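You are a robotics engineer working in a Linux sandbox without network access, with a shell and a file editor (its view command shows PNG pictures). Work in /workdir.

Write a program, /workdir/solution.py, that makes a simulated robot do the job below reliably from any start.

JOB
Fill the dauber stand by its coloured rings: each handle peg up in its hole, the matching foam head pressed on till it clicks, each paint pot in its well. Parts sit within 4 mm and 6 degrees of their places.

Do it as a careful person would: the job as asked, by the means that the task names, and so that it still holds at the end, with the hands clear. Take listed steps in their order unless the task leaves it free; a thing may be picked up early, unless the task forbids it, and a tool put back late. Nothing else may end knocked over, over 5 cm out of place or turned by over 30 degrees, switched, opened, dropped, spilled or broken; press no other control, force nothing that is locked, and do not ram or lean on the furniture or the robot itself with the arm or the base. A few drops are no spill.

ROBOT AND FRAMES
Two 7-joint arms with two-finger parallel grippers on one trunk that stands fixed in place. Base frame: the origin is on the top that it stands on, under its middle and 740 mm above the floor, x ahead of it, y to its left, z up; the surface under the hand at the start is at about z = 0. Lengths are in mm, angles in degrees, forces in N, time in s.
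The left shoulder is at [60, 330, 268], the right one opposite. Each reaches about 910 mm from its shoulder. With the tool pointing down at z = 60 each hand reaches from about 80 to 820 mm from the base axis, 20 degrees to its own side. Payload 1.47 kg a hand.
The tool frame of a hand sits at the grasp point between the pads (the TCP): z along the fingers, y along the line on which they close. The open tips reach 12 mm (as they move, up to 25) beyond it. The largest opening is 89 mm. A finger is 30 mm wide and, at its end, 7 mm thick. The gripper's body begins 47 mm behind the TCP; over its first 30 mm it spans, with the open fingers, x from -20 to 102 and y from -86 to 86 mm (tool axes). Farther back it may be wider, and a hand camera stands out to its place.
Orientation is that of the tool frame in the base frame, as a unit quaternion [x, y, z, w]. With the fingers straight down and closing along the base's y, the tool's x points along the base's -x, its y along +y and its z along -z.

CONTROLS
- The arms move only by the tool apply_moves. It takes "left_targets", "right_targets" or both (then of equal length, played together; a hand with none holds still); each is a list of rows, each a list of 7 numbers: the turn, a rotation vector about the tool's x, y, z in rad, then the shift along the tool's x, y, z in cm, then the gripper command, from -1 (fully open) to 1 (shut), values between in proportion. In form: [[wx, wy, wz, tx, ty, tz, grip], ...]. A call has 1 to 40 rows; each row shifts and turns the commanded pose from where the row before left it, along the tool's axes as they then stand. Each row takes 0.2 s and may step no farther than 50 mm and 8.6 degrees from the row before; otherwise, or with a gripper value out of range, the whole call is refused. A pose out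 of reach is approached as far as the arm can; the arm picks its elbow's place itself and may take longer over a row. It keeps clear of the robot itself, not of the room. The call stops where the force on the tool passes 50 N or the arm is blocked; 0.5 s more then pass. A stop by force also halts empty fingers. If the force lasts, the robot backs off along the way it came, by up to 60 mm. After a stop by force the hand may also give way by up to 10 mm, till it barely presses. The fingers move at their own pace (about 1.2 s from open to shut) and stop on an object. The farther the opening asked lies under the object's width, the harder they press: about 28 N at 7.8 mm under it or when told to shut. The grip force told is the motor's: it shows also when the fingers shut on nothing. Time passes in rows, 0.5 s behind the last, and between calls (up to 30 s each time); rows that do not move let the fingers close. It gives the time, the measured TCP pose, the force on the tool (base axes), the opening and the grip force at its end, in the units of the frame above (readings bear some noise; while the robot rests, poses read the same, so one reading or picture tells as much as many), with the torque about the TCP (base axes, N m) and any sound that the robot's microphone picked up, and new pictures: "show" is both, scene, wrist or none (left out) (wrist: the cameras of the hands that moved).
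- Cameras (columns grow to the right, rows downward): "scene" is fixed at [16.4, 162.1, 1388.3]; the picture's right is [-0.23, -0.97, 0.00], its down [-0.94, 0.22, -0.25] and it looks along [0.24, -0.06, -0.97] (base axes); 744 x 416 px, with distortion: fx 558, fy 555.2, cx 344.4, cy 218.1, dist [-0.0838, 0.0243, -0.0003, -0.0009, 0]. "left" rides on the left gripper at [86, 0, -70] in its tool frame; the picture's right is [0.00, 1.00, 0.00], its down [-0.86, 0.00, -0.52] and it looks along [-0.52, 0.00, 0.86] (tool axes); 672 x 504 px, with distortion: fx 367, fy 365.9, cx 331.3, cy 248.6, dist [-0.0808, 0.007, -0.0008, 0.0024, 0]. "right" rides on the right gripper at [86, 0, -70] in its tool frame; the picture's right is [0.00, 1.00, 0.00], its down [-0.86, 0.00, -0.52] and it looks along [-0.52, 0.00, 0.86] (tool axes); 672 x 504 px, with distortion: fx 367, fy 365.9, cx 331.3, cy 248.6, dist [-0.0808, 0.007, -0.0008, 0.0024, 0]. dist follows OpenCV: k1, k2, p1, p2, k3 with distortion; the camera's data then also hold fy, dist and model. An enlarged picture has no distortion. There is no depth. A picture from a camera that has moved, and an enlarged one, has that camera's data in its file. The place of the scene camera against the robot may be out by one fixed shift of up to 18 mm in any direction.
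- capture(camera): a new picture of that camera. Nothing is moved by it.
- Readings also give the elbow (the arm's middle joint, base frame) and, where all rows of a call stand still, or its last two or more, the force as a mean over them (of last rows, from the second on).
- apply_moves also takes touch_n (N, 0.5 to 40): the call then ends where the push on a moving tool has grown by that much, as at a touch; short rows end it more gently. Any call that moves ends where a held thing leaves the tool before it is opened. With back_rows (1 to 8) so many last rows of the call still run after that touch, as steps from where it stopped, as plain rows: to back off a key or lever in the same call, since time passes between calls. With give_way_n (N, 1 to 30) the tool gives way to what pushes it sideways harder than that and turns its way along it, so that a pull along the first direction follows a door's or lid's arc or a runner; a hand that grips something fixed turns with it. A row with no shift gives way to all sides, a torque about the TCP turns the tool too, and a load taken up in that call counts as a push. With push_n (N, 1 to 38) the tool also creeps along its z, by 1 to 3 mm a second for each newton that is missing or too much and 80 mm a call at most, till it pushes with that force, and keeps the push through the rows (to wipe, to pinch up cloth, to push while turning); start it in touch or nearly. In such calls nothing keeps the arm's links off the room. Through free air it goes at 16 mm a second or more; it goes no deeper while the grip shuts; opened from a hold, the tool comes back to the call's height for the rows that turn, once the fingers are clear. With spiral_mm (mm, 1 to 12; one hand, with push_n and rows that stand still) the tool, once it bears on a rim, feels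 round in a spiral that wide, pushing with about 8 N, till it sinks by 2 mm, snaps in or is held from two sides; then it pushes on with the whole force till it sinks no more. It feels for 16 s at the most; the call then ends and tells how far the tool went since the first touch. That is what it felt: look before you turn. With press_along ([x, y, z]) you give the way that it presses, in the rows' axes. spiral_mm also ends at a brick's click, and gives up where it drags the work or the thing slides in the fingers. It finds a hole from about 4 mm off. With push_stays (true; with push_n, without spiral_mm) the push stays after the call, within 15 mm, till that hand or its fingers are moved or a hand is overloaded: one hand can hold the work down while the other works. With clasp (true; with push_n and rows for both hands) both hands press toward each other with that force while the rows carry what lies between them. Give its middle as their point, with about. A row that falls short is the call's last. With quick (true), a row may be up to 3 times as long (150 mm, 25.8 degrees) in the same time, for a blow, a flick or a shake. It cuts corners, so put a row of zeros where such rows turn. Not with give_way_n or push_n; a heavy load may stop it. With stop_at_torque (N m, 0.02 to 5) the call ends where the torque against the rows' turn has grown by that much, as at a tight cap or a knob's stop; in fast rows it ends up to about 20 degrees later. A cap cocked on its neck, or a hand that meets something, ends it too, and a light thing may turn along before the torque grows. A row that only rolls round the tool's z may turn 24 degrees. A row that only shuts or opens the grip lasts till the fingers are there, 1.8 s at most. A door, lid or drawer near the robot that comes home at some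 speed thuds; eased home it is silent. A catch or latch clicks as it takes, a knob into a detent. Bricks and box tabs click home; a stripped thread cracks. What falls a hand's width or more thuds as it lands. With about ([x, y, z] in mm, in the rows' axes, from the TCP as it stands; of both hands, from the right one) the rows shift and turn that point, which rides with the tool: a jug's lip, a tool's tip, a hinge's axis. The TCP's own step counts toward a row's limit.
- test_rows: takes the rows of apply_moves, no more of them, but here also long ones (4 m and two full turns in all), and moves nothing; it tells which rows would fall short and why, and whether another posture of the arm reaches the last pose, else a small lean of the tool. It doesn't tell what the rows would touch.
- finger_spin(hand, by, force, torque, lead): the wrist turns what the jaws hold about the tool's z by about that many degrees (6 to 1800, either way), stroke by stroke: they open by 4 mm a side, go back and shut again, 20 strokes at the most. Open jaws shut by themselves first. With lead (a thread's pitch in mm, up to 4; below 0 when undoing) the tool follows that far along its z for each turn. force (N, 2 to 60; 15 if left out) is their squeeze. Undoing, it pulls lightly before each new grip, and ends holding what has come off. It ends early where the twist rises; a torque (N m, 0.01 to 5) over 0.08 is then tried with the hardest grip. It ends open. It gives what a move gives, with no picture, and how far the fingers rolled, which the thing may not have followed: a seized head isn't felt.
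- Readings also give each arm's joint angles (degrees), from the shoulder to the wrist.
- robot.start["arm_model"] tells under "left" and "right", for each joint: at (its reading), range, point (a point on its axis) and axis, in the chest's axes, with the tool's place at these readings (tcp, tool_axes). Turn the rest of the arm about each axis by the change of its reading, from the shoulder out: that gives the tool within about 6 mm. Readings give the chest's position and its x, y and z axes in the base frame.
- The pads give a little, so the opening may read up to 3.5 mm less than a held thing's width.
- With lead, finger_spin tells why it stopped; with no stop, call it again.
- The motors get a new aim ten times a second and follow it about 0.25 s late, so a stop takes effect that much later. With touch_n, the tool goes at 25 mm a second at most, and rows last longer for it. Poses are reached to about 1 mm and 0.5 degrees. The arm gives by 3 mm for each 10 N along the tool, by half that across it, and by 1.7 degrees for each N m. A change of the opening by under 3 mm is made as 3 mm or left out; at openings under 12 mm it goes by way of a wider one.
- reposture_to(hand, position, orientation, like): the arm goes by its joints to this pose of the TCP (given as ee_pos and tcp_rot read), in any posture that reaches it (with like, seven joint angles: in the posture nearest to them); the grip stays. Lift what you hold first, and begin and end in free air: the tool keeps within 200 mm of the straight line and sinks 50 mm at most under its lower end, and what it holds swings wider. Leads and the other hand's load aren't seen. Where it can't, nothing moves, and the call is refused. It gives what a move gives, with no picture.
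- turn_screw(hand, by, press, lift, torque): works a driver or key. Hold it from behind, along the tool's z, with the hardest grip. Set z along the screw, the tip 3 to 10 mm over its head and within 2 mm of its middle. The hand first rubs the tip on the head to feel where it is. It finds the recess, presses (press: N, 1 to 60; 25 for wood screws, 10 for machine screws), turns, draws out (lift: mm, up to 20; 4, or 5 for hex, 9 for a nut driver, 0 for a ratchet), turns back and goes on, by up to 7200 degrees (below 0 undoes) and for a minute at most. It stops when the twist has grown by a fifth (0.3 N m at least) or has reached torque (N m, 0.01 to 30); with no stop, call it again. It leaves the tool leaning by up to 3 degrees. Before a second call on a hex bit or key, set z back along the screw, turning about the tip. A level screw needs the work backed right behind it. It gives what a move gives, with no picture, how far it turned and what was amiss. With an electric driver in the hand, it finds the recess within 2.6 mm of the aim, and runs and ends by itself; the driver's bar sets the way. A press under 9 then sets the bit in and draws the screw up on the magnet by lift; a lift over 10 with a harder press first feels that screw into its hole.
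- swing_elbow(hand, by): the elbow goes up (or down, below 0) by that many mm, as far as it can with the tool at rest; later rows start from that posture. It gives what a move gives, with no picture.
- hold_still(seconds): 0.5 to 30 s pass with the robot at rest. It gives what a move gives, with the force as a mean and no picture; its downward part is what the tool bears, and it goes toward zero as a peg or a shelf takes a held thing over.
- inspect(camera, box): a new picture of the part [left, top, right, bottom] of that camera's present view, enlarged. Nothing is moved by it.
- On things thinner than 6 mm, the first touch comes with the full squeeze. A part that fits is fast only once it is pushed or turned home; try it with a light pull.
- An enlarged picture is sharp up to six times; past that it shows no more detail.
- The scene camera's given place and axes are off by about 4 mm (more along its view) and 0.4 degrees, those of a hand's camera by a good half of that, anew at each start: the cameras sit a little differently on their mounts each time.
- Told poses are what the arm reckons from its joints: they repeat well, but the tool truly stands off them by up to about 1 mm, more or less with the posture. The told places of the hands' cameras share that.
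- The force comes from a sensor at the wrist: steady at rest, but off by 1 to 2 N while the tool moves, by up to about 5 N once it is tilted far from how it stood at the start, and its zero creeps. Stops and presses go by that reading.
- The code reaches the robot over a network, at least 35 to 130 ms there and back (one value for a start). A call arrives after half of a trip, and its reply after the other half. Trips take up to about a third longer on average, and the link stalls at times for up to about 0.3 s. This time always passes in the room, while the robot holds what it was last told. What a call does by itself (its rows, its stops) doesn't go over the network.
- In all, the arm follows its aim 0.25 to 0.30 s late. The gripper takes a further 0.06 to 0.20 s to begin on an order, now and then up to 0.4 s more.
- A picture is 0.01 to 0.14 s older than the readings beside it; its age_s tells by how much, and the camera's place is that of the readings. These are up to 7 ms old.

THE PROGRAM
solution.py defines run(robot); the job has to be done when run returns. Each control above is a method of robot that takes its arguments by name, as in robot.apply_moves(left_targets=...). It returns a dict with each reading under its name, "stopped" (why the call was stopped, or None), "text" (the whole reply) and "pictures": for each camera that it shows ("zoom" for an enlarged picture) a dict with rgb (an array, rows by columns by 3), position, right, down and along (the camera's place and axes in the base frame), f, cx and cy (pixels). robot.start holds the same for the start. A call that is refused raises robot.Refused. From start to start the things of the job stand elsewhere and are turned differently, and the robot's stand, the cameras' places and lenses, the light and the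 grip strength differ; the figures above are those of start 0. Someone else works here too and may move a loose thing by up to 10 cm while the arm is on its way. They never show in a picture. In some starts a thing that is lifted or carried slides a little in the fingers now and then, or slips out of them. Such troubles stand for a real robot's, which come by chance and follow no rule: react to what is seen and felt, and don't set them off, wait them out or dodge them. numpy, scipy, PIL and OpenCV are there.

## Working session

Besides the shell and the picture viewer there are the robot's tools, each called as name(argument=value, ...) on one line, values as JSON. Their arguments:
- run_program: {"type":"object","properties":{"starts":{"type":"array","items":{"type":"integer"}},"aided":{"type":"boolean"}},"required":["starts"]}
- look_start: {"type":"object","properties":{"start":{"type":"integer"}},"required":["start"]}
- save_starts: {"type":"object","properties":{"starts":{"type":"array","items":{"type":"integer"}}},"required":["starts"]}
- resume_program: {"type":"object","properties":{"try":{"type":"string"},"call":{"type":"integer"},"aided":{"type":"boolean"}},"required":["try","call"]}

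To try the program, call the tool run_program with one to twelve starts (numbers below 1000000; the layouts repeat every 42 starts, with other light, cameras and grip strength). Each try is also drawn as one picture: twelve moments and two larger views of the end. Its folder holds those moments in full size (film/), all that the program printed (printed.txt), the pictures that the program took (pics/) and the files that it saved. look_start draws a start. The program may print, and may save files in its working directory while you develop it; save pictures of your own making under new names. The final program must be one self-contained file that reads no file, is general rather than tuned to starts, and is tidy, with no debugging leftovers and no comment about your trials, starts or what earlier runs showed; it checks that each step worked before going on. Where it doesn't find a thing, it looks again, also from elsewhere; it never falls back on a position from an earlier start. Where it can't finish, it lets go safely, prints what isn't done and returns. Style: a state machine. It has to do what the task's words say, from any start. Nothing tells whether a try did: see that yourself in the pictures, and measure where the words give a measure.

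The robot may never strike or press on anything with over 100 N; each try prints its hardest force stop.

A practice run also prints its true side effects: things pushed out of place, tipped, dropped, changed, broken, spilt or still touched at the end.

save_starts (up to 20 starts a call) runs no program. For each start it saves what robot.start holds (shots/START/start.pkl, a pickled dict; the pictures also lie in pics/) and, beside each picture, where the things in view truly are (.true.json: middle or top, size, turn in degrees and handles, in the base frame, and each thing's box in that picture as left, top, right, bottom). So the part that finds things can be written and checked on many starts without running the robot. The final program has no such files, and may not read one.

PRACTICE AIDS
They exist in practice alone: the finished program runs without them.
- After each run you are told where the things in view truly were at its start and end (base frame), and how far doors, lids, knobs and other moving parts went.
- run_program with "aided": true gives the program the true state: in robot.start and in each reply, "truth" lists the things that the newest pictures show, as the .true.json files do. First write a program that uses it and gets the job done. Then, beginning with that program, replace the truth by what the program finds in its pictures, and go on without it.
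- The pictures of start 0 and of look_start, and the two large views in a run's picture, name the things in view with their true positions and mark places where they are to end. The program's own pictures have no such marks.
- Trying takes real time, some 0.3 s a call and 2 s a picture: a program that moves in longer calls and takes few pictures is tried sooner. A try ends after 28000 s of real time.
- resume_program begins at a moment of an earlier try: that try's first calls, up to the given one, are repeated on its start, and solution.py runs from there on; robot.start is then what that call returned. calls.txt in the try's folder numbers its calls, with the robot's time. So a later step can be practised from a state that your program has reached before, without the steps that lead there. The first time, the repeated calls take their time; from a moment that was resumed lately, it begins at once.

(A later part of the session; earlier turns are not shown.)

```bash
cd /workdir; cat src/p0_head.py src/p4_rig.py
```

```text
"""Fill the dauber stand: handles into their holes, foam heads onto the pegs, pots into their wells.

The job is a state machine (class Job).  It rests on three layers:
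  Eyes   finds the stand and the parts by fitting their outlines to the hand cameras' pictures,
  Room   tells how far a hand or an arm stays from everything around it,
  Rig    plans and drives the two arms.
Lengths are in mm, angles in degrees unless a name says otherwise, forces in N; all in the base frame.
"""
import math
from collections import Counter, defaultdict, namedtuple
from dataclasses import dataclass
from enum import Enum, auto
from itertools import islice, product

import cv2
import numpy as np
from scipy.optimize import least_squares, linear_sum_assignment
from scipy.spatial.transform import Rotation

HANDS = ("left", "right")
COLOURS = ("white", "pink", "purple", "red", "green")
KINDS = ("handle", "head", "pot")

# The board and the stand.  The stand's x runs from its wells to its holes, its y along the rows.
BOARD_TOP, BOARD_HALF = 9.0, np.array([175.0, 410.0])
STAND_HALF, STAND_STEP = np.array([52.0, 160.0]), 2.0
SLOT_Y = np.array([-128.0, -64.0, 0.0, 64.0, 128.0])
HOLE_X, HOLE_TOP, HOLE_FLOOR, HOLE_RING = 29.0, 49.0, 17.0, 17.0
WELL_X, WELL_TOP, WELL_FLOOR, WELL_RING = -26.0, 27.0, 15.0, 24.0
SOCKET_RADIUS, SOCKET_TOP = 16.0, 33.0
RINGS = ((HOLE_X, HOLE_TOP, HOLE_RING), (WELL_X, WELL_TOP, WELL_RING))
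COLLAR_TOP = 86.0                   # above a handle's foot; the head comes to sit on it

FULL_OPENING = 89.0
UP = np.array([0.0, 0.0, 1.0])
POINTING_DOWN = np.diag([-1.0, 1.0, -1.0])

Pose = namedtuple("Pose", "p R")


# ---------------------------------------------------------------------------------------- geometry

def unit(v):
    v = np.asarray(v, float)
    return v / np.maximum(np.linalg.norm(v, axis=-1, keepdims=True), 1e-12)


def select(table, keep):
    """Some rows of a named tuple of arrays."""
    return type(table)(*(column[keep] for column in table))


def turn(rotvec):
    return Rotation.from_rotvec(rotvec).as_matrix()


def rotvec_of(matrix):
    return Rotation.from_matrix(matrix).as_rotvec()


def about_z(degrees):
    return turn(np.multiply.outer(np.radians(degrees), UP))


def wrapped(degrees):
    return (degrees + 180.0) % 360.0 - 180.0


def angle_between(a, b):
    return math.degrees(math.acos(np.clip(np.dot(unit(a), unit(b)), -1.0, 1.0)))


def frame_around(axis):
    """A rotation whose z column is the axis and whose y column is level."""
    return about_z(math.degrees(math.atan2(axis[1], axis[0]))) @ turn([0.0, math.radians(angle_between(axis, UP)), 0.0])


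def righting(axis):
    """The least rotation that sets an axis upright."""
    return turn(unit(np.cross(axis, UP)) * math.radians(angle_between(axis, UP)))


def placed(pose, points):
    return points @ pose.R.T + pose.p


def joined(outer, inner):
    """A pose that is given in the frame of another, in the base frame."""
    return Pose(placed(outer, inner.p), outer.R @ inner.R)


def relative(outer, pose):
    return Pose((pose.p - outer.p) @ outer.R, outer.R.T @ pose.R)


def circle(count):
    angles = (np.arange(count) + 0.5) * 2 * math.pi / count
    return np.column_stack([np.cos(angles), np.sin(angles), np.zeros(count)])


def level_grid(xs, ys, z):
    return np.stack(np.meshgrid(xs, ys, [z], indexing="ij"), axis=-1)[:, :, 0]


def tool_axes(yaw, lean=0.0):
    """Fingers down, closing level.  At yaw 0 the camera is on the robot's side; a lean above 0 lowers it."""
    return about_z(yaw) @ turn([0.0, -math.radians(lean), 0.0]) @ POINTING_DOWN


def yaw_of(R):
    return math.degrees(math.atan2(-R[0, 1], R[1, 1]))


def between(a, b, steps, laps=0):
    """Poses along the straight way from a to b (without a); laps adds whole turns about the vertical."""
    swing = wrapped(yaw_of(b.R) - yaw_of(a.R)) + 360.0 * laps
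    rest = rotvec_of(a.R.T @ about_z(-swing) @ b.R)
    share = np.arange(1, steps + 1) / steps
    return Pose(a.p + np.outer(share, b.p - a.p), about_z(share * swing) @ a.R @ turn(np.outer(share, rest)))


def steps_between(a, b, step_mm, step_degrees, laps=0):
    swing = wrapped(yaw_of(b.R) - yaw_of(a.R)) + 360.0 * laps
    rest = math.degrees(np.linalg.norm(rotvec_of(a.R.T @ about_z(-swing) @ b.R)))
    return max(1, math.ceil(np.linalg.norm(b.p - a.p) / step_mm), math.ceil((abs(swing) + rest) / step_degrees))


@dataclass
class Place:
    """Where a flat-standing thing is: its middle on the table and its turn."""
    xy: np.ndarray
    yaw: float

    @property
    def pose(self):
        return Pose(np.append(self.xy, 0.0), about_z(self.yaw))

    def to_base(self, local):
        return np.asarray(local, float) @ about_z(self.yaw).T + np.append(self.xy, 0.0)

    def to_local(self, points):
        return (np.asarray(points, float) - np.append(self.xy, 0.0)) @ about_z(self.yaw)


# ---------------------------------------------------------------------------------------- motion

class Setback(Exception):
    """A step could not be planned, or it did not end as it should."""


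# A pose to work at, the pose in free air from which it is approached, and a posture for that.
Way = namedtuple("Way", "goal hover posture cost")


class Rig:
    ROW_MM, ROW_DEGREES = 46.0, 8.3
    TRANSIT_GAP = 15.0              # room kept around a hand on its way
    LANES_X = (330.0, 440.0)        # lanes this far ahead are clear of the trunk
    FREE_Z = 190.0                  # from this height on, a hand passes over everything
    WORK_GAP = 1.0                  # room needed where it takes or puts a part (twice that while planning ahead)
    WITHDRAWAL = 54.0               # and on this much of the way back from there

    def __init__(self, robot):
        self.robot = robot
        self.reading = robot.start
        chest = np.array(robot.start["chest position"])
        self.arms = {hand: Arm(robot.start["arm_model"][hand], chest) for hand in HANDS}
        centres, radii = self.body("left")
        leftmost = max((centres[:, 1] + radii).max(), self.arms["left"].shoulder[1] + 90.0)
        self.room = Room({hand: arm.shoulder for hand, arm in self.arms.items()}, leftmost)
        self.aim = {hand: self.measured(hand) for hand in HANDS}
        self.opening = dict.fromkeys(HANDS, FULL_OPENING)
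        self.load = dict.fromkeys(HANDS)        # balls around the held part, in the tool frame
        self.heard = []

    # -- readings

    def measured(self, hand):
        return Pose(np.array(self.reading[hand + "_ee_pos"]),
                    Rotation.from_quat(self.reading[hand + "_tcp_rot"]).as_matrix())

    def joints(self, hand):
        return np.radians(self.reading[hand + "_joint angles"])

    def width(self, hand):
        return self.reading[hand + "_width"]

    def heard_click(self):
        return any("snap" in sound or "click" in sound for sound in self.heard)

    def call(self, control, **arguments):
        try:
            self.reading = getattr(self.robot, control)(**arguments)
        except self.robot.Refused as refusal:
            raise Setback(f"{control} was refused: {refusal}") from refusal
        self.heard += [line for line in self.reading["text"].splitlines() if line.startswith("heard")]
        return self.reading

    # -- plain moves

    def rows(self, hand, path):
        grip = 1.0 - 2.0 * self.opening[hand] / FULL_OPENING
        rows, last = [], self.aim[hand]
        for p, R in zip(*path):
            rows.append([*rotvec_of(last.R.T @ R).tolist(), *(last.R.T @ (p - last.p) / 10.0).tolist(), grip])
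            last = Pose(p, R)
        return rows

    def path(self, start, legs, step=ROW_MM):
        """The poses, row by row, along some legs (pose, laps)."""
        pieces = []
        for number, (goal, laps) in enumerate(legs, 1):
            moves = laps or not (np.allclose(goal.p, start.p) and np.allclose(goal.R, start.R))
            if moves or (number == len(legs) and not pieces):
                pieces.append(between(start, goal, steps_between(start, goal, step, self.ROW_DEGREES, laps), laps))
            start = goal
        return Pose(*(np.concatenate(column) for column in zip(*pieces)))

    def drive(self, hand, path, **options):
        """Run along a path; False if the arm was stopped or fell short."""
        rows = self.rows(hand, path)
        for first in range(0, len(rows), 40):
            reply = self.call("apply_moves", **{hand + "_targets": rows[first:first + 40]}, **options)
            if reply["stopped"] or "out of reach" in reply["text"]:
                self.aim[hand] = self.measured(hand)
                return False
        self.aim[hand] = Pose(path.p[-1], path.R[-1])
        return True

    def line(self, hand, goal, step=ROW_MM, **options):
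        return self.drive(hand, self.path(self.aim[hand], [(goal, 0)], step), **options)

    def shift(self, hand, by, step=ROW_MM, **options):
        aim = self.aim[hand]
        return self.line(hand, Pose(aim.p + by, aim.R), step, **options)

    def grip(self, hand, opening):
        self.opening[hand] = opening
        self.shift(hand, np.zeros(3))
        return self.width(hand)

    def sink_to(self, hand, goal):
        """Come down to a pose closely, in stages that each make up for half of what the last one missed."""
        for height in (12.0, 6.0, 0.0):
            stage = goal.p + height * UP
            self.must(self.line(hand, Pose(stage, goal.R), 8.0), hand)
            self.aim[hand] = Pose((stage + self.measured(hand).p) / 2, goal.R)

    def photograph(self, hand):
        """The hand camera's picture data, taken at rest."""
        self.shift(hand, np.zeros(3), show="wrist")
        self.aim[hand] = self.measured(hand)
        return self.reading["pictures"][hand]

    def in_reach(self, hand, path):
        """The robot's own word on whether it can run a path without meeting itself."""
        rows = self.rows(hand, path)
        return "every row is in reach" in self.robot.test_rows(**{hand + "_targets": rows[:40]})["text"]

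    # -- clearance

    def hand_shape(self, hand, opening=None):
        """The hand with what it holds."""
        if self.load[hand] is not None:
            return np.vstack([hand_balls(self.width(hand)), self.load[hand]])
        return hand_balls(self.opening[hand] if opening is None else opening)

    def body(self, hand):
        """Balls that wrap an arm and its hand as they now stand: centres and radii."""
        centres, radii, tool = self.arms[hand].balls(self.joints(hand)[None])
        balls = hand_balls(self.width(hand))
        balls = np.vstack([balls[balls[:, 3] > 0], [0.0, 0.0, 0.0, 55.0]])
        return np.vstack([centres[0], tool.p + balls[:, :3] @ tool.R[0].T]), np.append(radii, balls[:, 3])

    def arm_clearance(self, hand, postures, ahead=False):
        """For each posture, the least room around the arm's links, and (unless planning ahead) to the other arm."""
        room, other = self.room, HANDS[hand == "left"]
        centres, radii, tool = self.arms[hand].balls(postures)
        gaps = np.min([room.gap_to_things(centres) - 10.0, room.gap_to_trunk(centres), room.gap_to_walls(centres),
                       room.gap_to_pedestal(centres, other)], axis=0)
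        gaps[:, -4:] = np.minimum(gaps[:, -4:], room.gap_to_pedestal(centres[:, -4:], hand) + 5.0)
        if ahead:
            return (gaps - radii).min(axis=1)
        hand_part = np.array([[0, 0, -20, 50], [0, 40, -80, 55], [0, -40, -80, 55], [85, 0, -85, 35], [0, 0, -150, 60.0]])
        centres = np.concatenate([centres, tool.p[:, None] + hand_part[:, :3] @ tool.R.transpose(0, 2, 1)], axis=1)
        theirs, their_radii = self.body(other)
        apart = (np.linalg.norm(centres[:, :, None] - theirs, axis=-1) - their_radii).min(axis=2)
        return np.minimum((gaps - radii).min(axis=1), (apart - np.append(radii, hand_part[:, 3])).min(axis=1) - 10.0)

    def is_clear(self, hand, start, postures, tight_ends=()):
        """Whether a run of postures keeps its distance; less room will do near those ends (0, -1) that are tight."""
        postures = np.vstack([start, postures])
        postures = np.insert(postures, np.arange(1, len(postures)), (postures[1:] + postures[:-1]) / 2, axis=0)
        tool = self.arms[hand].forward(postures)[2]
        around_hand, wanted = self.room.hand_clearance(tool, self.hand_shape(hand)), self.TRANSIT_GAP
        for end in tight_ends:
            away = (np.linalg.norm((tool.p - tool.p[end])[:, :2], axis=1)
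                    + 60.0 * np.linalg.norm(tool.R - tool.R[end], axis=(1, 2)))
            wanted = np.minimum(wanted, min(around_hand[end], 5.0) - 1.5 + 0.12 * away)
        around_arm = self.arm_clearance(hand, postures)
        return np.all(around_hand >= wanted) and around_arm.min() >= min(0.0, around_arm[0] - 1.5)

    # -- planning

    def strain(self, hand, postures, goals, hovers, ahead=False):
        """How ill some postures at the hover poses suit the work below and the way up; infinite if not at all."""
        arm = self.arms[hand]
        above = Pose(np.maximum(hovers.p, [-np.inf, -np.inf, self.FREE_Z]), hovers.R)
        halfway = Pose((hovers.p + above.p) / 2, hovers.R)
        risen = arm.slide(postures, hovers, halfway)
        stages = np.vstack([arm.slide(postures, hovers, goals), postures, risen, arm.slide(risen, halfway, above)])
        errors = np.linalg.norm(arm.forward(stages)[2].p - np.vstack([goals.p, hovers.p, halfway.p, above.p]),
                                axis=1)
        room = np.where((errors < 3.0) & (arm.slack(stages) > 3.0), self.arm_clearance(hand, stages, ahead), -1.0)
        room, awkwardness = room.reshape(4, -1), arm.awkwardness(stages).reshape(4, -1)
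        least = room[:2].min(axis=0)
        strain = awkwardness.max(axis=0) + 0.25 * np.maximum(0.0, 40.0 - least) + 30.0 * (room.min(axis=0) < 0.0)
        return np.where(least < 0.0, np.inf, strain)

    def ways(self, hand, goals, hovers, penalties, opening, skip=(), ahead=False, keep=6):
        """The best ways to work at one of some poses, cheapest first."""
        if not len(goals.p):
            return []
        arm, balls = self.arms[hand], hand_balls(opening)
        gaps = np.min([self.room.hand_clearance(Pose(goals.p + back * unit(hovers.p - goals.p), goals.R), balls, skip)
                       for back in np.linspace(0.0, self.WITHDRAWAL, 4)], axis=0)
        aloft = self.room.hand_clearance(hovers, self.hand_shape(hand, opening))
        costs = np.asarray(penalties, float) + 2.0 * np.maximum(0.0, 8.0 - gaps)
        usable = np.flatnonzero((gaps >= self.WORK_GAP * (1 + ahead)) & (aloft >= 5.0))
        usable = usable[np.argsort(costs[usable], kind="stable")]
        ways = []
        for first in range(0, len(usable), 48):
            batch = usable[first:first + 48]
            if len(ways) >= keep and costs[batch[0]] > ways[keep - 1].cost:
                break
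            index, postures = arm.postures_for(select(goals, batch))
            if not len(index):
                continue
            index = batch[index]
            goal, hover = select(goals, index), select(hovers, index)
            postures = arm.slide(postures, goal, hover)
            total = (costs[index] + self.strain(hand, postures, goal, hover, ahead)
                     + 0.04 * np.degrees(np.abs(postures - self.joints(hand)).max(axis=1)))
            for choice in np.unique(index[np.isfinite(total)]):
                best = np.argmin(np.where(index == choice, total, np.inf))
                ways.append(Way(select(goals, choice), select(hovers, choice), postures[best], total[best]))
            ways.sort(key=lambda way: way.cost)
        return ways[:keep]

    def exits(self, hand, pose, posture, z):
        """Clear ways from a pose to the height z, straight up or to a lane in front: (stops, last posture)."""
        arm, (x, y, low), upright = self.arms[hand], pose.p, tool_axes(yaw_of(pose.R))
        lane_y = np.clip(y, arm.shoulder[1] - 380.0, arm.shoulder[1] + 380.0)
        near, far = (Pose(np.array([lane_x, lane_y, z]), upright) for lane_x in self.LANES_X)
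        above, lifted = np.array([x, y, z]), Pose(np.array([x, y, min(z, low + 80.0)]), pose.R)
        for stops in ([Pose(above, pose.R)], [Pose(above, upright)], [lifted, near], [lifted, far], [near],
                      [Pose(np.append(near.p[:2], low), pose.R), near]):
            postures = arm.follow(posture, self.path(pose, [(stop, 0) for stop in stops]))
            if postures is not None and self.is_clear(hand, posture, postures, (0,)):
                yield stops, postures[-1]

    def crossings(self, hand, way, heights):
        """Pairs of a way out of the present pose and a way (backwards) into the hover pose."""
        for z in heights:
            entries = list(islice(self.exits(hand, way.hover, way.posture, z), 3))
            if entries:
                yield from product(islice(self.exits(hand, self.aim[hand], self.joints(hand), z), 3), entries)

    def routes(self, hand, way):
        """Legs to the hover pose, the plainest first; the wrist may turn either way round."""
        start = self.aim[hand]
        top = max(start.p[2], way.hover.p[2])
        turns = (0, -1 if wrapped(yaw_of(way.hover.R) - yaw_of(start.R)) > 0 else 1)
        for laps in turns:
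            yield [(way.hover, laps)]
        for (out, _), (back, _) in self.crossings(hand, way, top + np.array([0.0, 45.0, 100.0, 170.0])):
            for laps in turns:
                yield [(stop, laps * (stop is back[-1])) for stop in out + back[::-1] + [way.hover]]

    def travel_by_rows(self, hand, way):
        arm, posture = self.arms[hand], self.joints(hand)
        goal, hover = select(way.goal, None), select(way.hover, None)
        limit = self.strain(hand, way.posture[None], goal, hover)[0] + 8.0
        for legs in self.routes(hand, way):
            path = self.path(self.aim[hand], legs)
            postures = arm.follow(posture, path)
            if (postures is not None and self.strain(hand, postures[-1:], goal, hover)[0] < limit
                    and self.is_clear(hand, posture, postures, (0, -1)) and self.in_reach(hand, path)):
                self.must(self.drive(hand, path), hand)
                return True
        return False

    def travel_by_joints(self, hand, way):
        """Change the posture high above the table, then come down."""
        top = max(self.aim[hand].p[2], way.hover.p[2])
        for (out, first), (back, last) in self.crossings(hand, way, np.unique(np.maximum(top, [230.0, 290.0, 360.0]))):
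            rise = self.path(self.aim[hand], [(stop, 0) for stop in out])
            if not (self.is_clear(hand, first, np.linspace(first, last, 25)) and self.in_reach(hand, rise)):
                continue
            self.must(self.drive(hand, rise), hand)
            try:
                self.call("reposture_to", hand=hand, position=back[-1].p.tolist(), like=np.degrees(last).tolist(),
                          orientation=Rotation.from_matrix(back[-1].R).as_quat().tolist())
            except Setback:
                return False
            self.aim[hand] = self.measured(hand) if self.reading["stopped"] else back[-1]
            self.must(not self.reading["stopped"], hand)
            return self.travel_by_rows(hand, way)
        return False

    def must(self, arrived, hand):
        if not arrived:
            raise Setback(f"the {hand} arm was stopped on its way: {self.reading['stopped'] or 'out of reach'}")

    def rise(self, hand):
        """Lift the hand slowly, its fingers as they are, from where no route can be foreseen; False if that isn't safe."""
        start, opening = self.aim[hand], self.opening[hand]
        if self.load[hand] is None:
            self.opening[hand] = min(self.width(hand), FULL_OPENING)
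        top = Pose(start.p + 70.0 * UP, start.R)
        path, postures = self.path(start, [(top, 0)], 12.0), self.arms[hand].slide(self.joints(hand)[None], start, top)
        risen = (start.p[2] < self.FREE_Z and self.room.hand_clearance(path, self.hand_shape(hand)).min() > 0.0
                 and self.arm_clearance(hand, postures)[0] > 0.0 and self.in_reach(hand, path) and self.drive(hand, path))
        self.opening[hand] = opening
        return risen

    def travel(self, hand, ways):
        """Go to the hover pose of the first way that works out, and return that way."""
        for way in ways:
            if self.travel_by_rows(hand, way) or self.travel_by_joints(hand, way):
                descent = self.path(self.aim[hand], [(way.goal, 0)])
                if np.allclose(way.goal.p, way.hover.p) or self.in_reach(hand, descent):
                    return way
        if ways and self.rise(hand):
            return self.travel(hand, ways)
        raise Setback(f"no way for the {hand} hand")

    def go_to_any(self, hand, poses, penalties=None):
        """Go to one of some poses in free air, the earlier ones preferred."""
        goals = Pose(*(np.array(column) for column in zip(*poses)))
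        penalties = np.arange(len(poses)) if penalties is None else penalties
        return self.travel(hand, self.ways(hand, goals, goals, penalties, self.opening[hand]))
```

```bash
cd /workdir; cat src/p5_plan.py
```

```text
# ---------------------------------------------------------------------------------------- taking and putting

# Where on its axis a part is gripped; the openings for reaching round it and for holding it; the least and most that
# the fingers read on it.  The usual grip is first; a handle is taken by its shaft only where it lies.
Grip = namedtuple("Grip", "height wide tight least most")
GRIPS = {"handle": [Grip(83.0, 36.0, 12.2, 14.0, 22.0),
                    *(Grip(height, 20.0, 0.0, 6.0, 15.0) for height in (50.0, 39.0, 28.0, 17.0, 6.0))],
         "head": [Grip(25.0, 56.0, 20.0, 24.0, 43.0)],
         "pot": [Grip(35.0, 50.0, 26.0, 30.0, 37.0)]}

# How far above its place a part is lined up, how deep it goes in, and with what force.
Seating = namedtuple("Seating", "hover depth push")
SEATINGS = {"handle": Seating(48.0, 32.0, 5.0), "head": Seating(35.0, 10.0, 16.0), "pot": Seating(32.0, 12.0, 5.0)}


class Errand(Enum):
    """Where a part is brought: to its place, or to a free spot where it is taken anew."""
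    HOME = auto()
    STANDING = auto()
    LYING = auto()
    UPSIDE_DOWN = auto()

    @property
    def tilt(self):
        return {Errand.LYING: 89.0, Errand.UPSIDE_DOWN: 180.0}.get(self, 0.0)


Plan = namedtuple("Plan", "errand hand grip pitch")     # the pitch is the tool's lean against the part's axis


class Planner:
    """Chooses the hand, the grip and the errand for a part."""
    YAWS = np.arange(0.0, 360.0, 15.0)
    LEANS = (0, 12, -12, 18, 24, -24, 35, -35, 45, -45, 55, -55, 62, -62)
    PAD = np.array([0.0, 0.0, 10.0])    # the middle of the pads, in the tool's frame
    STANDOFF = 70.0                     # from a grip back to the pose from which the part is measured
    TOO_COSTLY = 110.0

    def __init__(self, rig, eyes):
        self.rig, self.room, self.eyes = rig, rig.room, eyes

    def grasps(self, part, plan):
        """Tool poses that take a part as planned, their hover poses and their penalties.

        A low part is taken by the pads' corner, and higher still where a finger would meet the board.
        """
        grip, centre = plan.grip, placed(part.pose, plan.grip.height * UP)
        R = (frame_around(part.axis) if part.tilt > 5.0 else np.eye(3)) @ tool_axes(self.YAWS, plan.pitch)
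        R = R[(R[:, 2, 2] < -math.cos(math.radians(63.0))) & (np.abs(R[:, 2, 1]) < 0.24)]
        floor = part.middle[2] - part.solid.rest_height(part.axis)
        floors = [floor, BOARD_TOP] if floor < BOARD_TOP - 3.0 else [floor]
        R, floors = np.tile(R, (len(floors), 1, 1)), np.repeat(floors, len(R))
        to_corner = np.outer(np.sign(R[:, 2, 0]), [-15.0, 0.0, 0.0]) + fingertip(max(grip.least, 18.0)) * UP - self.PAD
        depths = centre[2] - floors - 3.0 - np.abs(R[:, 2, 1]) * (grip.wide / 2 + 7.0)
        share = np.clip(1.0 + depths / (to_corner * R[:, 2]).sum(axis=1), 0.0, 0.7)
        p = centre - np.einsum("nij,nj->ni", R, self.PAD + share[:, None] * to_corner)
        back = UP if part.profile == "handle in socket" else -R[:, :, 2]
        penalties = 20.0 * np.abs(R[:, 2, 1]) + 25.0 * (1.0 + R[:, 2, 2]) + 30.0 * share ** 2
        return Pose(p, R), Pose(p + self.STANDOFF * back, R), penalties

    def pick_ways(self, part, plan, ahead=False):
        return self.rig.ways(plan.hand, *self.grasps(part, plan), plan.grip.wide, [part], ahead)

    def floors(self, part, errand):
        """The spots on which an errand may end, with their penalties."""
        home = self.eyes.home_of(part).p
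        if errand is Errand.HOME:
            return home[None], np.zeros(1)
        if part.kind == "handle" and errand is Errand.STANDING:
            spots = np.array([[*xy, BOARD_TOP] for xy in self.room.sockets]).reshape(-1, 3)
            return spots, 0.02 * np.linalg.norm(spots - home, axis=1)
        spots, gaps = self.room.free_spots([part])
        detours = np.linalg.norm(spots - home, axis=1) + np.linalg.norm(spots - part.middle, axis=1)
        off_centre = np.maximum(0.0, np.abs(spots[:, 1]) - 150.0)      # the other hand may have to take over
        penalties = 0.25 * np.maximum(0.0, 110.0 - gaps) + 0.02 * detours + (0.03 if part.tilt > 5.0 else 0.2) * off_centre
        best = [index for index in np.argsort(penalties)[:12] if gaps[index] > part.solid.middle[2] + 23.0]
        return spots[best], penalties[best]

    @staticmethod
    def setting(part, held, R, floor):
        """The tool's pose at which a held part rests on a spot."""
        middle = floor + part.solid.rest_height(R @ held.R[:, 2]) * UP
        return Pose(middle - R @ placed(held, part.solid.middle), R)

    def place_ways(self, part, plan, held, ahead=False):
        axis, tilt = held.R[:, 2], plan.errand.tilt
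        pitch = math.degrees(math.atan2(-axis[0], -axis[2]))
        lean = pitch - math.copysign(tilt, pitch)
        if tilt:                            # a part that is let go a little askew settles by itself
            attitudes = [(tool_axes(0.0, lean), 0.0), (tool_axes(0.0, lean - math.copysign(6.0, lean)), 6.0)]
        else:
            attitudes = [(righting(tool_axes(0.0, lean) @ axis) @ tool_axes(0.0, lean), 0.0)]
        options = [(*self.setting(part, held, spin @ R, floor), detour + askew)
                   for floor, detour in zip(*self.floors(part, plan.errand))
                   for R, askew in attitudes for spin in about_z(self.YAWS)]
        if not options:
            return []
        p, R, penalties = (np.array(column) for column in zip(*options))
        goals, hovers = Pose(p, R), Pose(p + SEATINGS[part.kind].hover * UP, R)
        if plan.errand is Errand.LYING:     # the next grasp comes in over the part's top end
            approaches = goals.p + 90.0 * goals.R @ axis + 60.0 * UP
            penalties += 0.6 * np.maximum(0.0, 80.0 - self.room.gap_to_things(approaches, [part]))
        return self.rig.ways(plan.hand, goals, hovers, penalties, GRIPS[part.kind][0].wide, [part], ahead)

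    def errands(self, part):
        """What may be done with a part as it rests, the most direct first, with the leans to put it down at."""
        if part.tilt < 5.0:
            yield Errand.HOME, self.LEANS[:7]
        elif part.kind == "handle":
            yield Errand.HOME, [lean for lean in self.LEANS if lean <= 35]
        yield Errand.STANDING, self.LEANS
        if part.tilt > 45.0:
            yield Errand.LYING, self.LEANS
        if part.tilt > 135.0:
            yield Errand.UPSIDE_DOWN, self.LEANS[:3]

    def plan(self, part, hands, failures):
        """The cheapest plan for the most direct errand; each failure of an errand, or a hand and pitch, adds to its cost."""
        grips = GRIPS[part.kind] if part.tilt > 45.0 else GRIPS[part.kind][:1]
        for errand, leans in self.errands(part):
            best, least = None, self.TOO_COSTLY
            for hand, grip, lean in product(hands, grips, leans):
                plan = Plan(errand, hand, grip, lean + math.copysign(errand.tilt, lean))
                cost = (12.0 * hands.index(hand) + 3.0 * grips.index(grip)
                        + 30.0 * failures[hand, plan.pitch] + 15.0 * failures[errand])
                if part.tilt < 45.0:        # a very low or a raised camera sees little of what is under the part
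                    cost += max(0.3 * lean, 1.5 * (lean - 20.0), -0.6 * lean)
                picks = cost + 8.0 < least and self.pick_ways(part, plan, ahead=True)
                if picks and cost + picks[0].cost < least:
                    puts = self.place_ways(part, plan, relative(picks[0].goal, part.pose), ahead=True)
                    if puts and cost + picks[0].cost + puts[0].cost < least:
                        best, least = plan, cost + picks[0].cost + puts[0].cost
            if best:
                return best
        failures.clear()
        raise Setback(f"no hand can get at the {part.name}")
```

```bash
cd /workdir; cat src/p6_job.py
```

```text
# ---------------------------------------------------------------------------------------- the job

class State(Enum):
    SURVEY = auto()         # find the stand and the board
    SWEEP = auto()          # calibrate the cameras on the stand's rings, and look for the parts
    CHOOSE = auto()         # the next part: handles, then heads, then pots
    SEARCH = auto()         # look for a missing part from more sides
    APPROACH = auto()       # hover at the part and measure it
    GRASP = auto()
    CARRY = auto()
    ALIGN = auto()          # measure the part in the hand against its place
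    INSERT = auto()
    SET_DOWN = auto()       # on a free spot, to take the part anew
    RELEASE = auto()        # let go and see that the part stays
    RECOVER = auto()
    GIVE_UP = auto()        # put down a part that can be brought nowhere
    INSPECT = auto()        # look over the filled stand
    FINISH = auto()
    DONE = auto()


class Job:
    SETBACKS = 8                # after so many, a part is given up
    TURNS = 14                  # and after so many turns
    OVERSHOOT = 16.0            # how far past its place a part is lowered, should it not bear before
    FEELERS = np.vstack([np.zeros(3), 1.15 * circle(6), [[2.4, 0.0, 0.0], [-2.4, 0.0, 0.0]]])
    SURVEY_Y = {"right": (-220.0, -100.0, -340.0), "left": (220.0, 100.0, 160.0)}

    def __init__(self, robot):
        self.rig = Rig(robot)
        self.room = self.rig.room
        self.room.parts = {(kind, colour): Part(kind, colour) for kind in KINDS for colour in range(len(COLOURS))}
        self.eyes = Eyes(self.room)
        self.planner = Planner(self.rig, self.eyes)
        self.hand, self.parked = "right", set()
        self.pictures = []                      # of the survey and the sweep
        self.surveyed = False
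        self.inspections = 0
        self.setbacks, self.turns = Counter(), Counter()    # by part; under None, of the survey
        self.failures = defaultdict(Counter)                # by part: the errands, hands and pitches that failed
        self.part = self.plan = self.way = None
        self.held = None                        # the part's pose in the tool's frame, while it is held
        self.retries = self.misfits = 0         # since the part was gripped: all setbacks, and those at its place

    def run(self):
        state = State.SURVEY
        while state is not State.DONE:
            state = self.step(state)

    def step(self, state):
        try:
            return getattr(self, state.name.lower())()
        except (Setback, ValueError) as setback:    # a ValueError comes from a fit that has too little to go by
            print(f"{state.name.lower()}: {setback}")
            return State.DONE if state is State.FINISH else State.RECOVER

    # -- looking and making room

    def look(self):
        hand, rig = self.hand, self.rig
        data = rig.photograph(hand)
        return Picture(data, self.eyes.cameras[hand], rig.measured(hand).p, rig.width(hand))

    def view(self, target, yaw, distance=300.0, slants=(22.0, 35.0, 10.0)):
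        """A picture of a target, from as near to a side as the arm can get."""
        mount, poses, penalties = self.eyes.cameras[self.hand].mount, [], []
        if self.held is None:
            self.rig.opening[self.hand] = FULL_OPENING
        for rank, slant in enumerate(slants):
            for aside in (0, 20, -20, 40, -40, 70, -70, 110, -110, 180):
                R = tool_axes(yaw + aside, slant - Camera.TILT)
                poses.append(Pose(target - R @ (mount.p + distance * mount.R[:, 2]), R))
                penalties.append(0.25 * abs(aside) + 3.0 * rank)
        self.rig.go_to_any(self.hand, poses, penalties)
        return self.look()

    def views(self, targets, distance=300.0):
        """Pictures of those (target, yaw) that can be had, each by the hand on its side."""
        for target, yaw in targets:
            try:
                self.use(self.hands_for(target)[0])
                yield self.view(target, yaw, distance)
            except Setback as setback:
                print(f"a view is left out: {setback}")

    def vantages(self, hand):
        """Targets that cover a hand's half of the table: its end of the board, and the strip by the robot."""
        side = 1.0 if hand == "left" else -1.0
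        end = np.append(self.room.board.xy + [0.0, side * 300.0], 30.0)
        return [(end, 180.0), (end, 180.0 - side * 110.0), (np.array([80.0, side * 140.0, 30.0]), 180.0)]

    def hands_for(self, point):
        """Both hands, the one that suits a point better first."""
        y = point[1] + (70.0 if self.hand == "left" else -70.0)
        return HANDS if y > 0 else HANDS[::-1]

    def park(self, hand):
        rig, (_, wall) = self.rig, self.room.wall_limits()
        ys = (wall - 165.0, wall - 215.0) if hand == "left" else (-720.0, -560.0)
        poses = [Pose(np.array([x, y, 320.0]), tool_axes(yaw)) for y in ys for x in (330.0, 380.0)
                 for yaw in range(0, 360, 45)]
        rig.opening[hand] = FULL_OPENING
        rig.go_to_any(hand, poses, 4.0 * (np.arange(len(poses)) // 8))
        self.parked.add(hand)

    def use(self, hand):
        other = HANDS[hand == "left"]
        if other not in self.parked:
            self.park(other)
        self.parked.discard(hand)
        self.hand = hand

    # -- getting to know the table

    def survey(self):
        """Each hand looks down from high above its half; the right one then makes room for the left."""
        self.pictures = []
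        for hand in HANDS[::-1]:
            if hand == "left" or self.setbacks[None]:
                self.use(hand)
            y = self.SURVEY_Y[hand][self.setbacks[None] % 3]
            self.rig.go_to_any(hand, [Pose(np.array([400.0, y + aside, z]), tool_axes(180.0, -14.0))
                                      for aside in (0.0, -50.0, -100.0, -150.0, -200.0) for z in (350.0, 320.0)])
            self.pictures.append(self.look())
            self.pictures[-1].balance_on_wood()
        if not self.eyes.find_stand(self.pictures):
            raise Setback("the stand is not in view")
        self.eyes.find_board(self.pictures)
        return State.SWEEP

    def sweep(self):
        for hand, yaws in (("left", (180.0, 110.0, 40.0)), ("right", (180.0, 250.0, 320.0))):
            self.use(hand)
            middle = np.append(self.room.stand.xy, 40.0)
            pictures = [self.view(middle, yaw, 290.0, (20.0, 28.0)) for yaw in yaws]
            if not (self.eyes.find_stand(pictures) and self.eyes.calibrate(self.eyes.cameras[hand], pictures)):
                raise Setback("the views of the stand's rings don't agree")
            self.pictures += [*pictures, *self.views(self.vantages(hand))]
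            self.eyes.find_board(self.pictures)
        self.eyes.scan(self.pictures)
        self.pictures, self.surveyed = [], True
        return State.CHOOSE

    def is_due(self, part):
        """Whether a part is still to be placed and can be."""
        if part.placed or self.setbacks[part] >= self.SETBACKS or self.turns[part] >= self.TURNS:
            return False
        return part.kind != "head" or self.room.parts["handle", part.colour].placed

    def choose(self):
        due = [part for part in self.room.parts.values() if self.is_due(part)]
        if not due:
            self.part = None
            return State.INSPECT

        def rank(part):
            setbacks = self.setbacks[part]
            turn_of_kind = KINDS.index(part.kind) + len(KINDS) * (setbacks >= self.SETBACKS // 2)
            if not part.score:      # a part whose place is unknown could be in the way of any other
                return (-1 if setbacks < 2 else turn_of_kind), setbacks, 0, 0.0
            distance = math.dist(part.middle, self.rig.aim[self.hand].p)
            return turn_of_kind, setbacks, self.hands_for(part.middle)[0] != self.hand, distance

        self.part, self.plan = min(due, key=rank), None
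        self.turns[self.part] += 1
        return State.APPROACH if self.part.score else State.SEARCH

    def search(self):
        """Look where the part was last, then all over the table, from other sides each time."""
        part, turn_by = self.part, 75.0 * (self.turns[self.part] - 1)
        targets = [] if part.pose is None else [(np.append(part.middle[:2], 30.0), yaw) for yaw in (180.0, 70.0, 290.0)]
        for hand in (self.hand, HANDS[self.hand == "left"]):
            side = 1.0 if hand == "left" else -1.0
            spots = ((90.0, 110.0), (90.0, 380.0), (-110.0, 380.0), (-170.0, 130.0))
            targets += [(np.append(self.room.board.xy + [x, side * y], 30.0), 200.0) for x, y in spots]
            targets += [(np.array([60.0, side * y, 30.0]), 200.0) for y in (130.0, 480.0)]
        for picture in self.views([(target, yaw + turn_by) for target, yaw in targets], 260.0):
            self.eyes.review(picture)
            if part.sure or self.is_home(part, picture, Eyes.SURE - Eyes.SECOND_VIEW):
                break
        if not part.score:
            raise Setback(f"the {part.name} is nowhere to be seen")
        return State.CHOOSE

    def is_home(self, part, picture, least):
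        """Whether a picture shows a part in its place; a head counts only once it has clicked."""
        find, share = self.eyes.at_home(part, picture)
        if share > 0.4 and find.score >= least and (part.kind != "head" or part.clicked):
            part.adopt(find, [])
            part.placed = True
        return part.placed

    # -- one part

    def approach(self):
        part, rig = self.part, self.rig
        plan = self.plan = self.planner.plan(part, self.hands_for(part.middle), self.failures[part])
        self.use(plan.hand)
        rig.opening[self.hand] = plan.grip.wide
        way = rig.travel(self.hand, self.planner.pick_ways(part, plan))
        planned_at, planned_for, picture = part.middle, part.axis, self.look()
        there = self.eyes.examine(part, picture)
        self.eyes.review(picture)
        if not there:
            print(f"the {part.name} is not where it was seen")
        if not there or angle_between(part.axis, planned_for) > 10.0:
            return State.CHOOSE
        goals, hovers, _ = self.planner.grasps(part, plan)
        if not len(goals.p):
            return State.CHOOSE
        raised = (goals.p - part.middle)[:, 2] - (way.goal.p - planned_at)[2]
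        same = np.argmin(np.linalg.norm(goals.R - way.goal.R, axis=(1, 2)) + 0.01 * np.abs(raised))
        goal, hover = select(goals, same), select(hovers, same)
        gaps = self.room.hand_clearance(between(hover, goal, 5), hand_balls(plan.grip.wide), [part])
        if math.dist(goal.p, way.goal.p) > 15.0 or gaps.min() < 0.5:
            return State.CHOOSE
        self.way = way._replace(goal=goal, hover=hover)
        return State.GRASP

    def holds(self):
        return self.plan.grip.least < self.rig.width(self.hand) < self.plan.grip.most

    def grasp(self):
        part, rig, hand, grip = self.part, self.rig, self.hand, self.plan.grip
        rig.must(rig.line(hand, self.way.hover), hand)
        reached = rig.line(hand, self.way.goal, touch_n=6.0)
        if reached:
            rig.grip(hand, grip.tight)
        if not (reached and self.holds()):
            rig.grip(hand, grip.wide)
            rig.line(hand, self.way.hover)
            part.views = []
            raise Setback(f"the fingers {'missed' if reached else 'met something above'} the {part.name}")
        gripped = relative(rig.measured(hand), part.pose)
        R = frame_around(gripped.R[:, 2] * [1.0, 0.0, 1.0])     # the pads centre the part and set it straight
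        self.note_held(Pose(placed(gripped, grip.height * UP) * [1.0, 0.0, 1.0] - grip.height * R[:, 2], R))
        if part.profile == "handle in socket":
            self.room.sockets.append(part.pose.p[:2])
        part.profile, part.pillars, part.views = part.kind, [], []
        self.retries = self.misfits = 0
        for errand in Errand:
            del self.failures[part][errand]
        rig.must(rig.line(hand, self.way.hover, 20.0), hand)
        return State.CARRY

    def note_held(self, held):
        self.held = held
        self.rig.load[self.hand] = None if held is None else np.array(
            [[*placed(held, height * UP), radius] for height, radius in self.part.balls()])

    def carry(self):
        if not self.holds():
            raise Setback(f"the {self.part.name} has slipped out")
        self.way = self.rig.travel(self.hand, self.planner.place_ways(self.part, self.plan, self.held))
        return State.ALIGN

    def align(self):
        part, rig, hand, errand = self.part, self.rig, self.hand, self.plan.errand
        floor = joined(self.way.goal, self.held)
        floor = placed(floor, part.solid.middle) - part.solid.rest_height(floor.R[:, 2]) * UP
        for _ in range(3):
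            picture = self.look()
            if not self.holds():
                raise Setback(f"the {part.name} has slipped out")
            find = self.eyes.in_hand(part, picture, self.held, rig.width(hand))
            if find.score >= Eyes.LIKELY:
                self.note_held(find.pose)
            now = joined(picture.tool, self.held)
            if errand is Errand.HOME:
                picture.cover(placed(now, part.solid.rim_points))
                if not self.sees_place(picture):
                    return self.find_stand_again()
                floor = self.eyes.home_of(part).p
            R = picture.tool.R if errand.tilt else righting(now.R[:, 2]) @ picture.tool.R
            goal = self.planner.setting(part, self.held, R, floor)
            hover = Pose(goal.p + SEATINGS[part.kind].hover * UP, R)
            off = math.dist(hover.p, picture.tool.p)
            if off > 25.0:
                raise Setback(f"the {part.name} is far from where it was brought")
            self.way = self.way._replace(goal=goal, hover=hover)
            if off < 4.0:
                break
            rig.must(rig.line(hand, hover), hand)
        into_socket = part.kind == "handle" and errand is Errand.STANDING
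        return State.INSERT if errand is Errand.HOME or into_socket else State.SET_DOWN

    def sees_place(self, picture):
        """Measure the stand, and for a head its peg; False if they aren't about where they were."""
        if not self.eyes.track_stand(picture):
            return False
        if self.part.kind == "head":
            handle = self.room.parts["handle", self.part.colour]
            find, _ = self.eyes.at_home(handle, picture)
            if find.score >= Eyes.POSSIBLE:
                handle.put(find.pose)
        return True

    def find_stand_again(self):
        picture = self.view(np.append(self.room.stand.xy, 40.0), yaw_of(self.rig.aim[self.hand].R), 340.0)
        self.eyes.find_stand([picture])
        raise Setback("the stand was not where it had been")

    def lower(self, aside, push):
        """Lower the held part till it bears, and tell how far it then is above where it should rest."""
        goal = self.way.goal
        self.rig.line(self.hand, Pose(goal.p + aside - self.OVERSHOOT * UP, goal.R), 3.0, touch_n=push)
        return self.rig.measured(self.hand).p[2] - goal.p[2]

    def insert(self):
        """Lower the part till it is home; where it meets a rim, lift it and try a little to each side."""
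        part, rig, hand, goal, seating = self.part, self.rig, self.hand, self.way.goal, SEATINGS[self.part.kind]
        rig.heard.clear()
        for aside in (1.0 + 0.5 * self.misfits) * self.FEELERS @ about_z(yaw_of(goal.R)).T:
            rig.sink_to(hand, Pose(goal.p + aside + (seating.depth + 4.0) * UP, goal.R))
            short = self.lower(aside, seating.push)
            bears = 3.0 - self.OVERSHOOT < short < seating.depth + 5.0
            is_in = bears and short < min(seating.depth / 2, 7.0)
            if part.kind == "head":
                if is_in and not rig.heard_click():
                    self.lower(aside, 1.8 * seating.push)
                is_in = part.clicked = rig.heard_click()
            if is_in:
                return State.RELEASE
            if not (bears and self.holds()):
                break
        self.misfits += 1
        rig.line(hand, self.way.hover, 15.0)
        raise Setback(f"the {part.name} did not go home; it stopped {short:.0f} mm above its place")

    def set_down(self):
        short = self.lower(np.zeros(3), 4.0)
        if short > 12.0:
            self.rig.line(self.hand, self.way.hover, 15.0)
            raise Setback(f"something is under the {self.part.name}")
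        return State.RELEASE

    def let_go(self):
        rig, hand = self.rig, self.hand
        self.part.put(joined(rig.measured(hand), self.held))
        rig.grip(hand, GRIPS[self.part.kind][0].wide)
        self.note_held(None)
        rig.must(rig.shift(hand, Rig.WITHDRAWAL * UP, 20.0), hand)

    def release(self):
        part = self.part
        self.let_go()
        errand, self.plan, picture = self.plan.errand, None, self.look()
        if errand is not Errand.HOME:
            if part.kind == "handle" and errand is Errand.STANDING:
                self.room.sockets = [xy for xy in self.room.sockets if math.dist(xy, part.pose.p[:2]) > SOCKET_RADIUS]
            self.eyes.examine(part, picture)
        elif not self.is_home(part, picture, Eyes.GONE):
            raise Setback(f"the {part.name} is not in its place")
        return State.CHOOSE

    def recover(self):
        """Count the setback, and take up the work at a step that fits how things now stand."""
        self.setbacks[self.part] += 1
        if self.part is None:
            return State.SURVEY if not self.surveyed and self.setbacks[None] < 5 else State.FINISH
        if self.held is None:
            if self.plan is None:       # nothing could be done with the part as it was seen: look at it anew
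                self.part.lose()
            else:
                self.failures[self.part].update([self.plan.errand, (self.plan.hand, self.plan.pitch)])
            return State.CHOOSE
        if not self.holds():
            below = joined(self.rig.measured(self.hand), self.held)
            self.part.put(Pose(np.append(below.p[:2], self.room.floor_at(below.p)), np.eye(3)))
            self.part.lose()
            self.note_held(None)
            return State.CHOOSE
        self.retries += 1
        if self.retries > 5:
            return State.GIVE_UP
        if self.plan.errand is Errand.HOME and self.retries > 2:
            self.plan = self.plan._replace(errand=Errand.STANDING)
            self.failures[self.part][self.plan.hand, self.plan.pitch] += 2
        return State.CARRY

    def give_up(self):
        """Put the held part down right where the hand is."""
        rig, hand = self.rig, self.hand
        try:
            rig.shift(hand, -rig.aim[hand].p[2] * UP, touch_n=4.0)
        finally:
            self.let_go()
        return State.CHOOSE

    # -- the end

    def inspect(self):
        """See from two sides that all that was placed still is."""
        self.inspections += 1
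        middle = np.append(self.room.stand.xy, 70.0)
        pictures = [self.view(middle, yaw, 300.0, (35.0, 22.0)) for yaw in (0.0, 120.0 if self.hand == "left" else 240.0)]
        if not any(self.eyes.track_stand(picture) for picture in pictures):
            self.eyes.find_stand(pictures)
        for part in self.room.parts.values():
            sightings = [self.eyes.at_home(part, picture) for picture in pictures] if part.placed else []
            if any(share > 0.6 for _, share in sightings) and all(find.score < Eyes.GONE for find, _ in sightings):
                print(f"the {part.name} is no longer in its place")
                part.lose()
        undone = any(self.is_due(part) for part in self.room.parts.values())
        return State.CHOOSE if undone and self.inspections < 3 else State.FINISH

    def finish(self):
        undone = [part.name for part in self.room.parts.values() if not part.placed]
        print("Not done: " + ", ".join(undone) if undone else "The stand is filled.")
        self.park(self.hand)
        return State.DONE


def run(robot):
    Job(robot).run()
```

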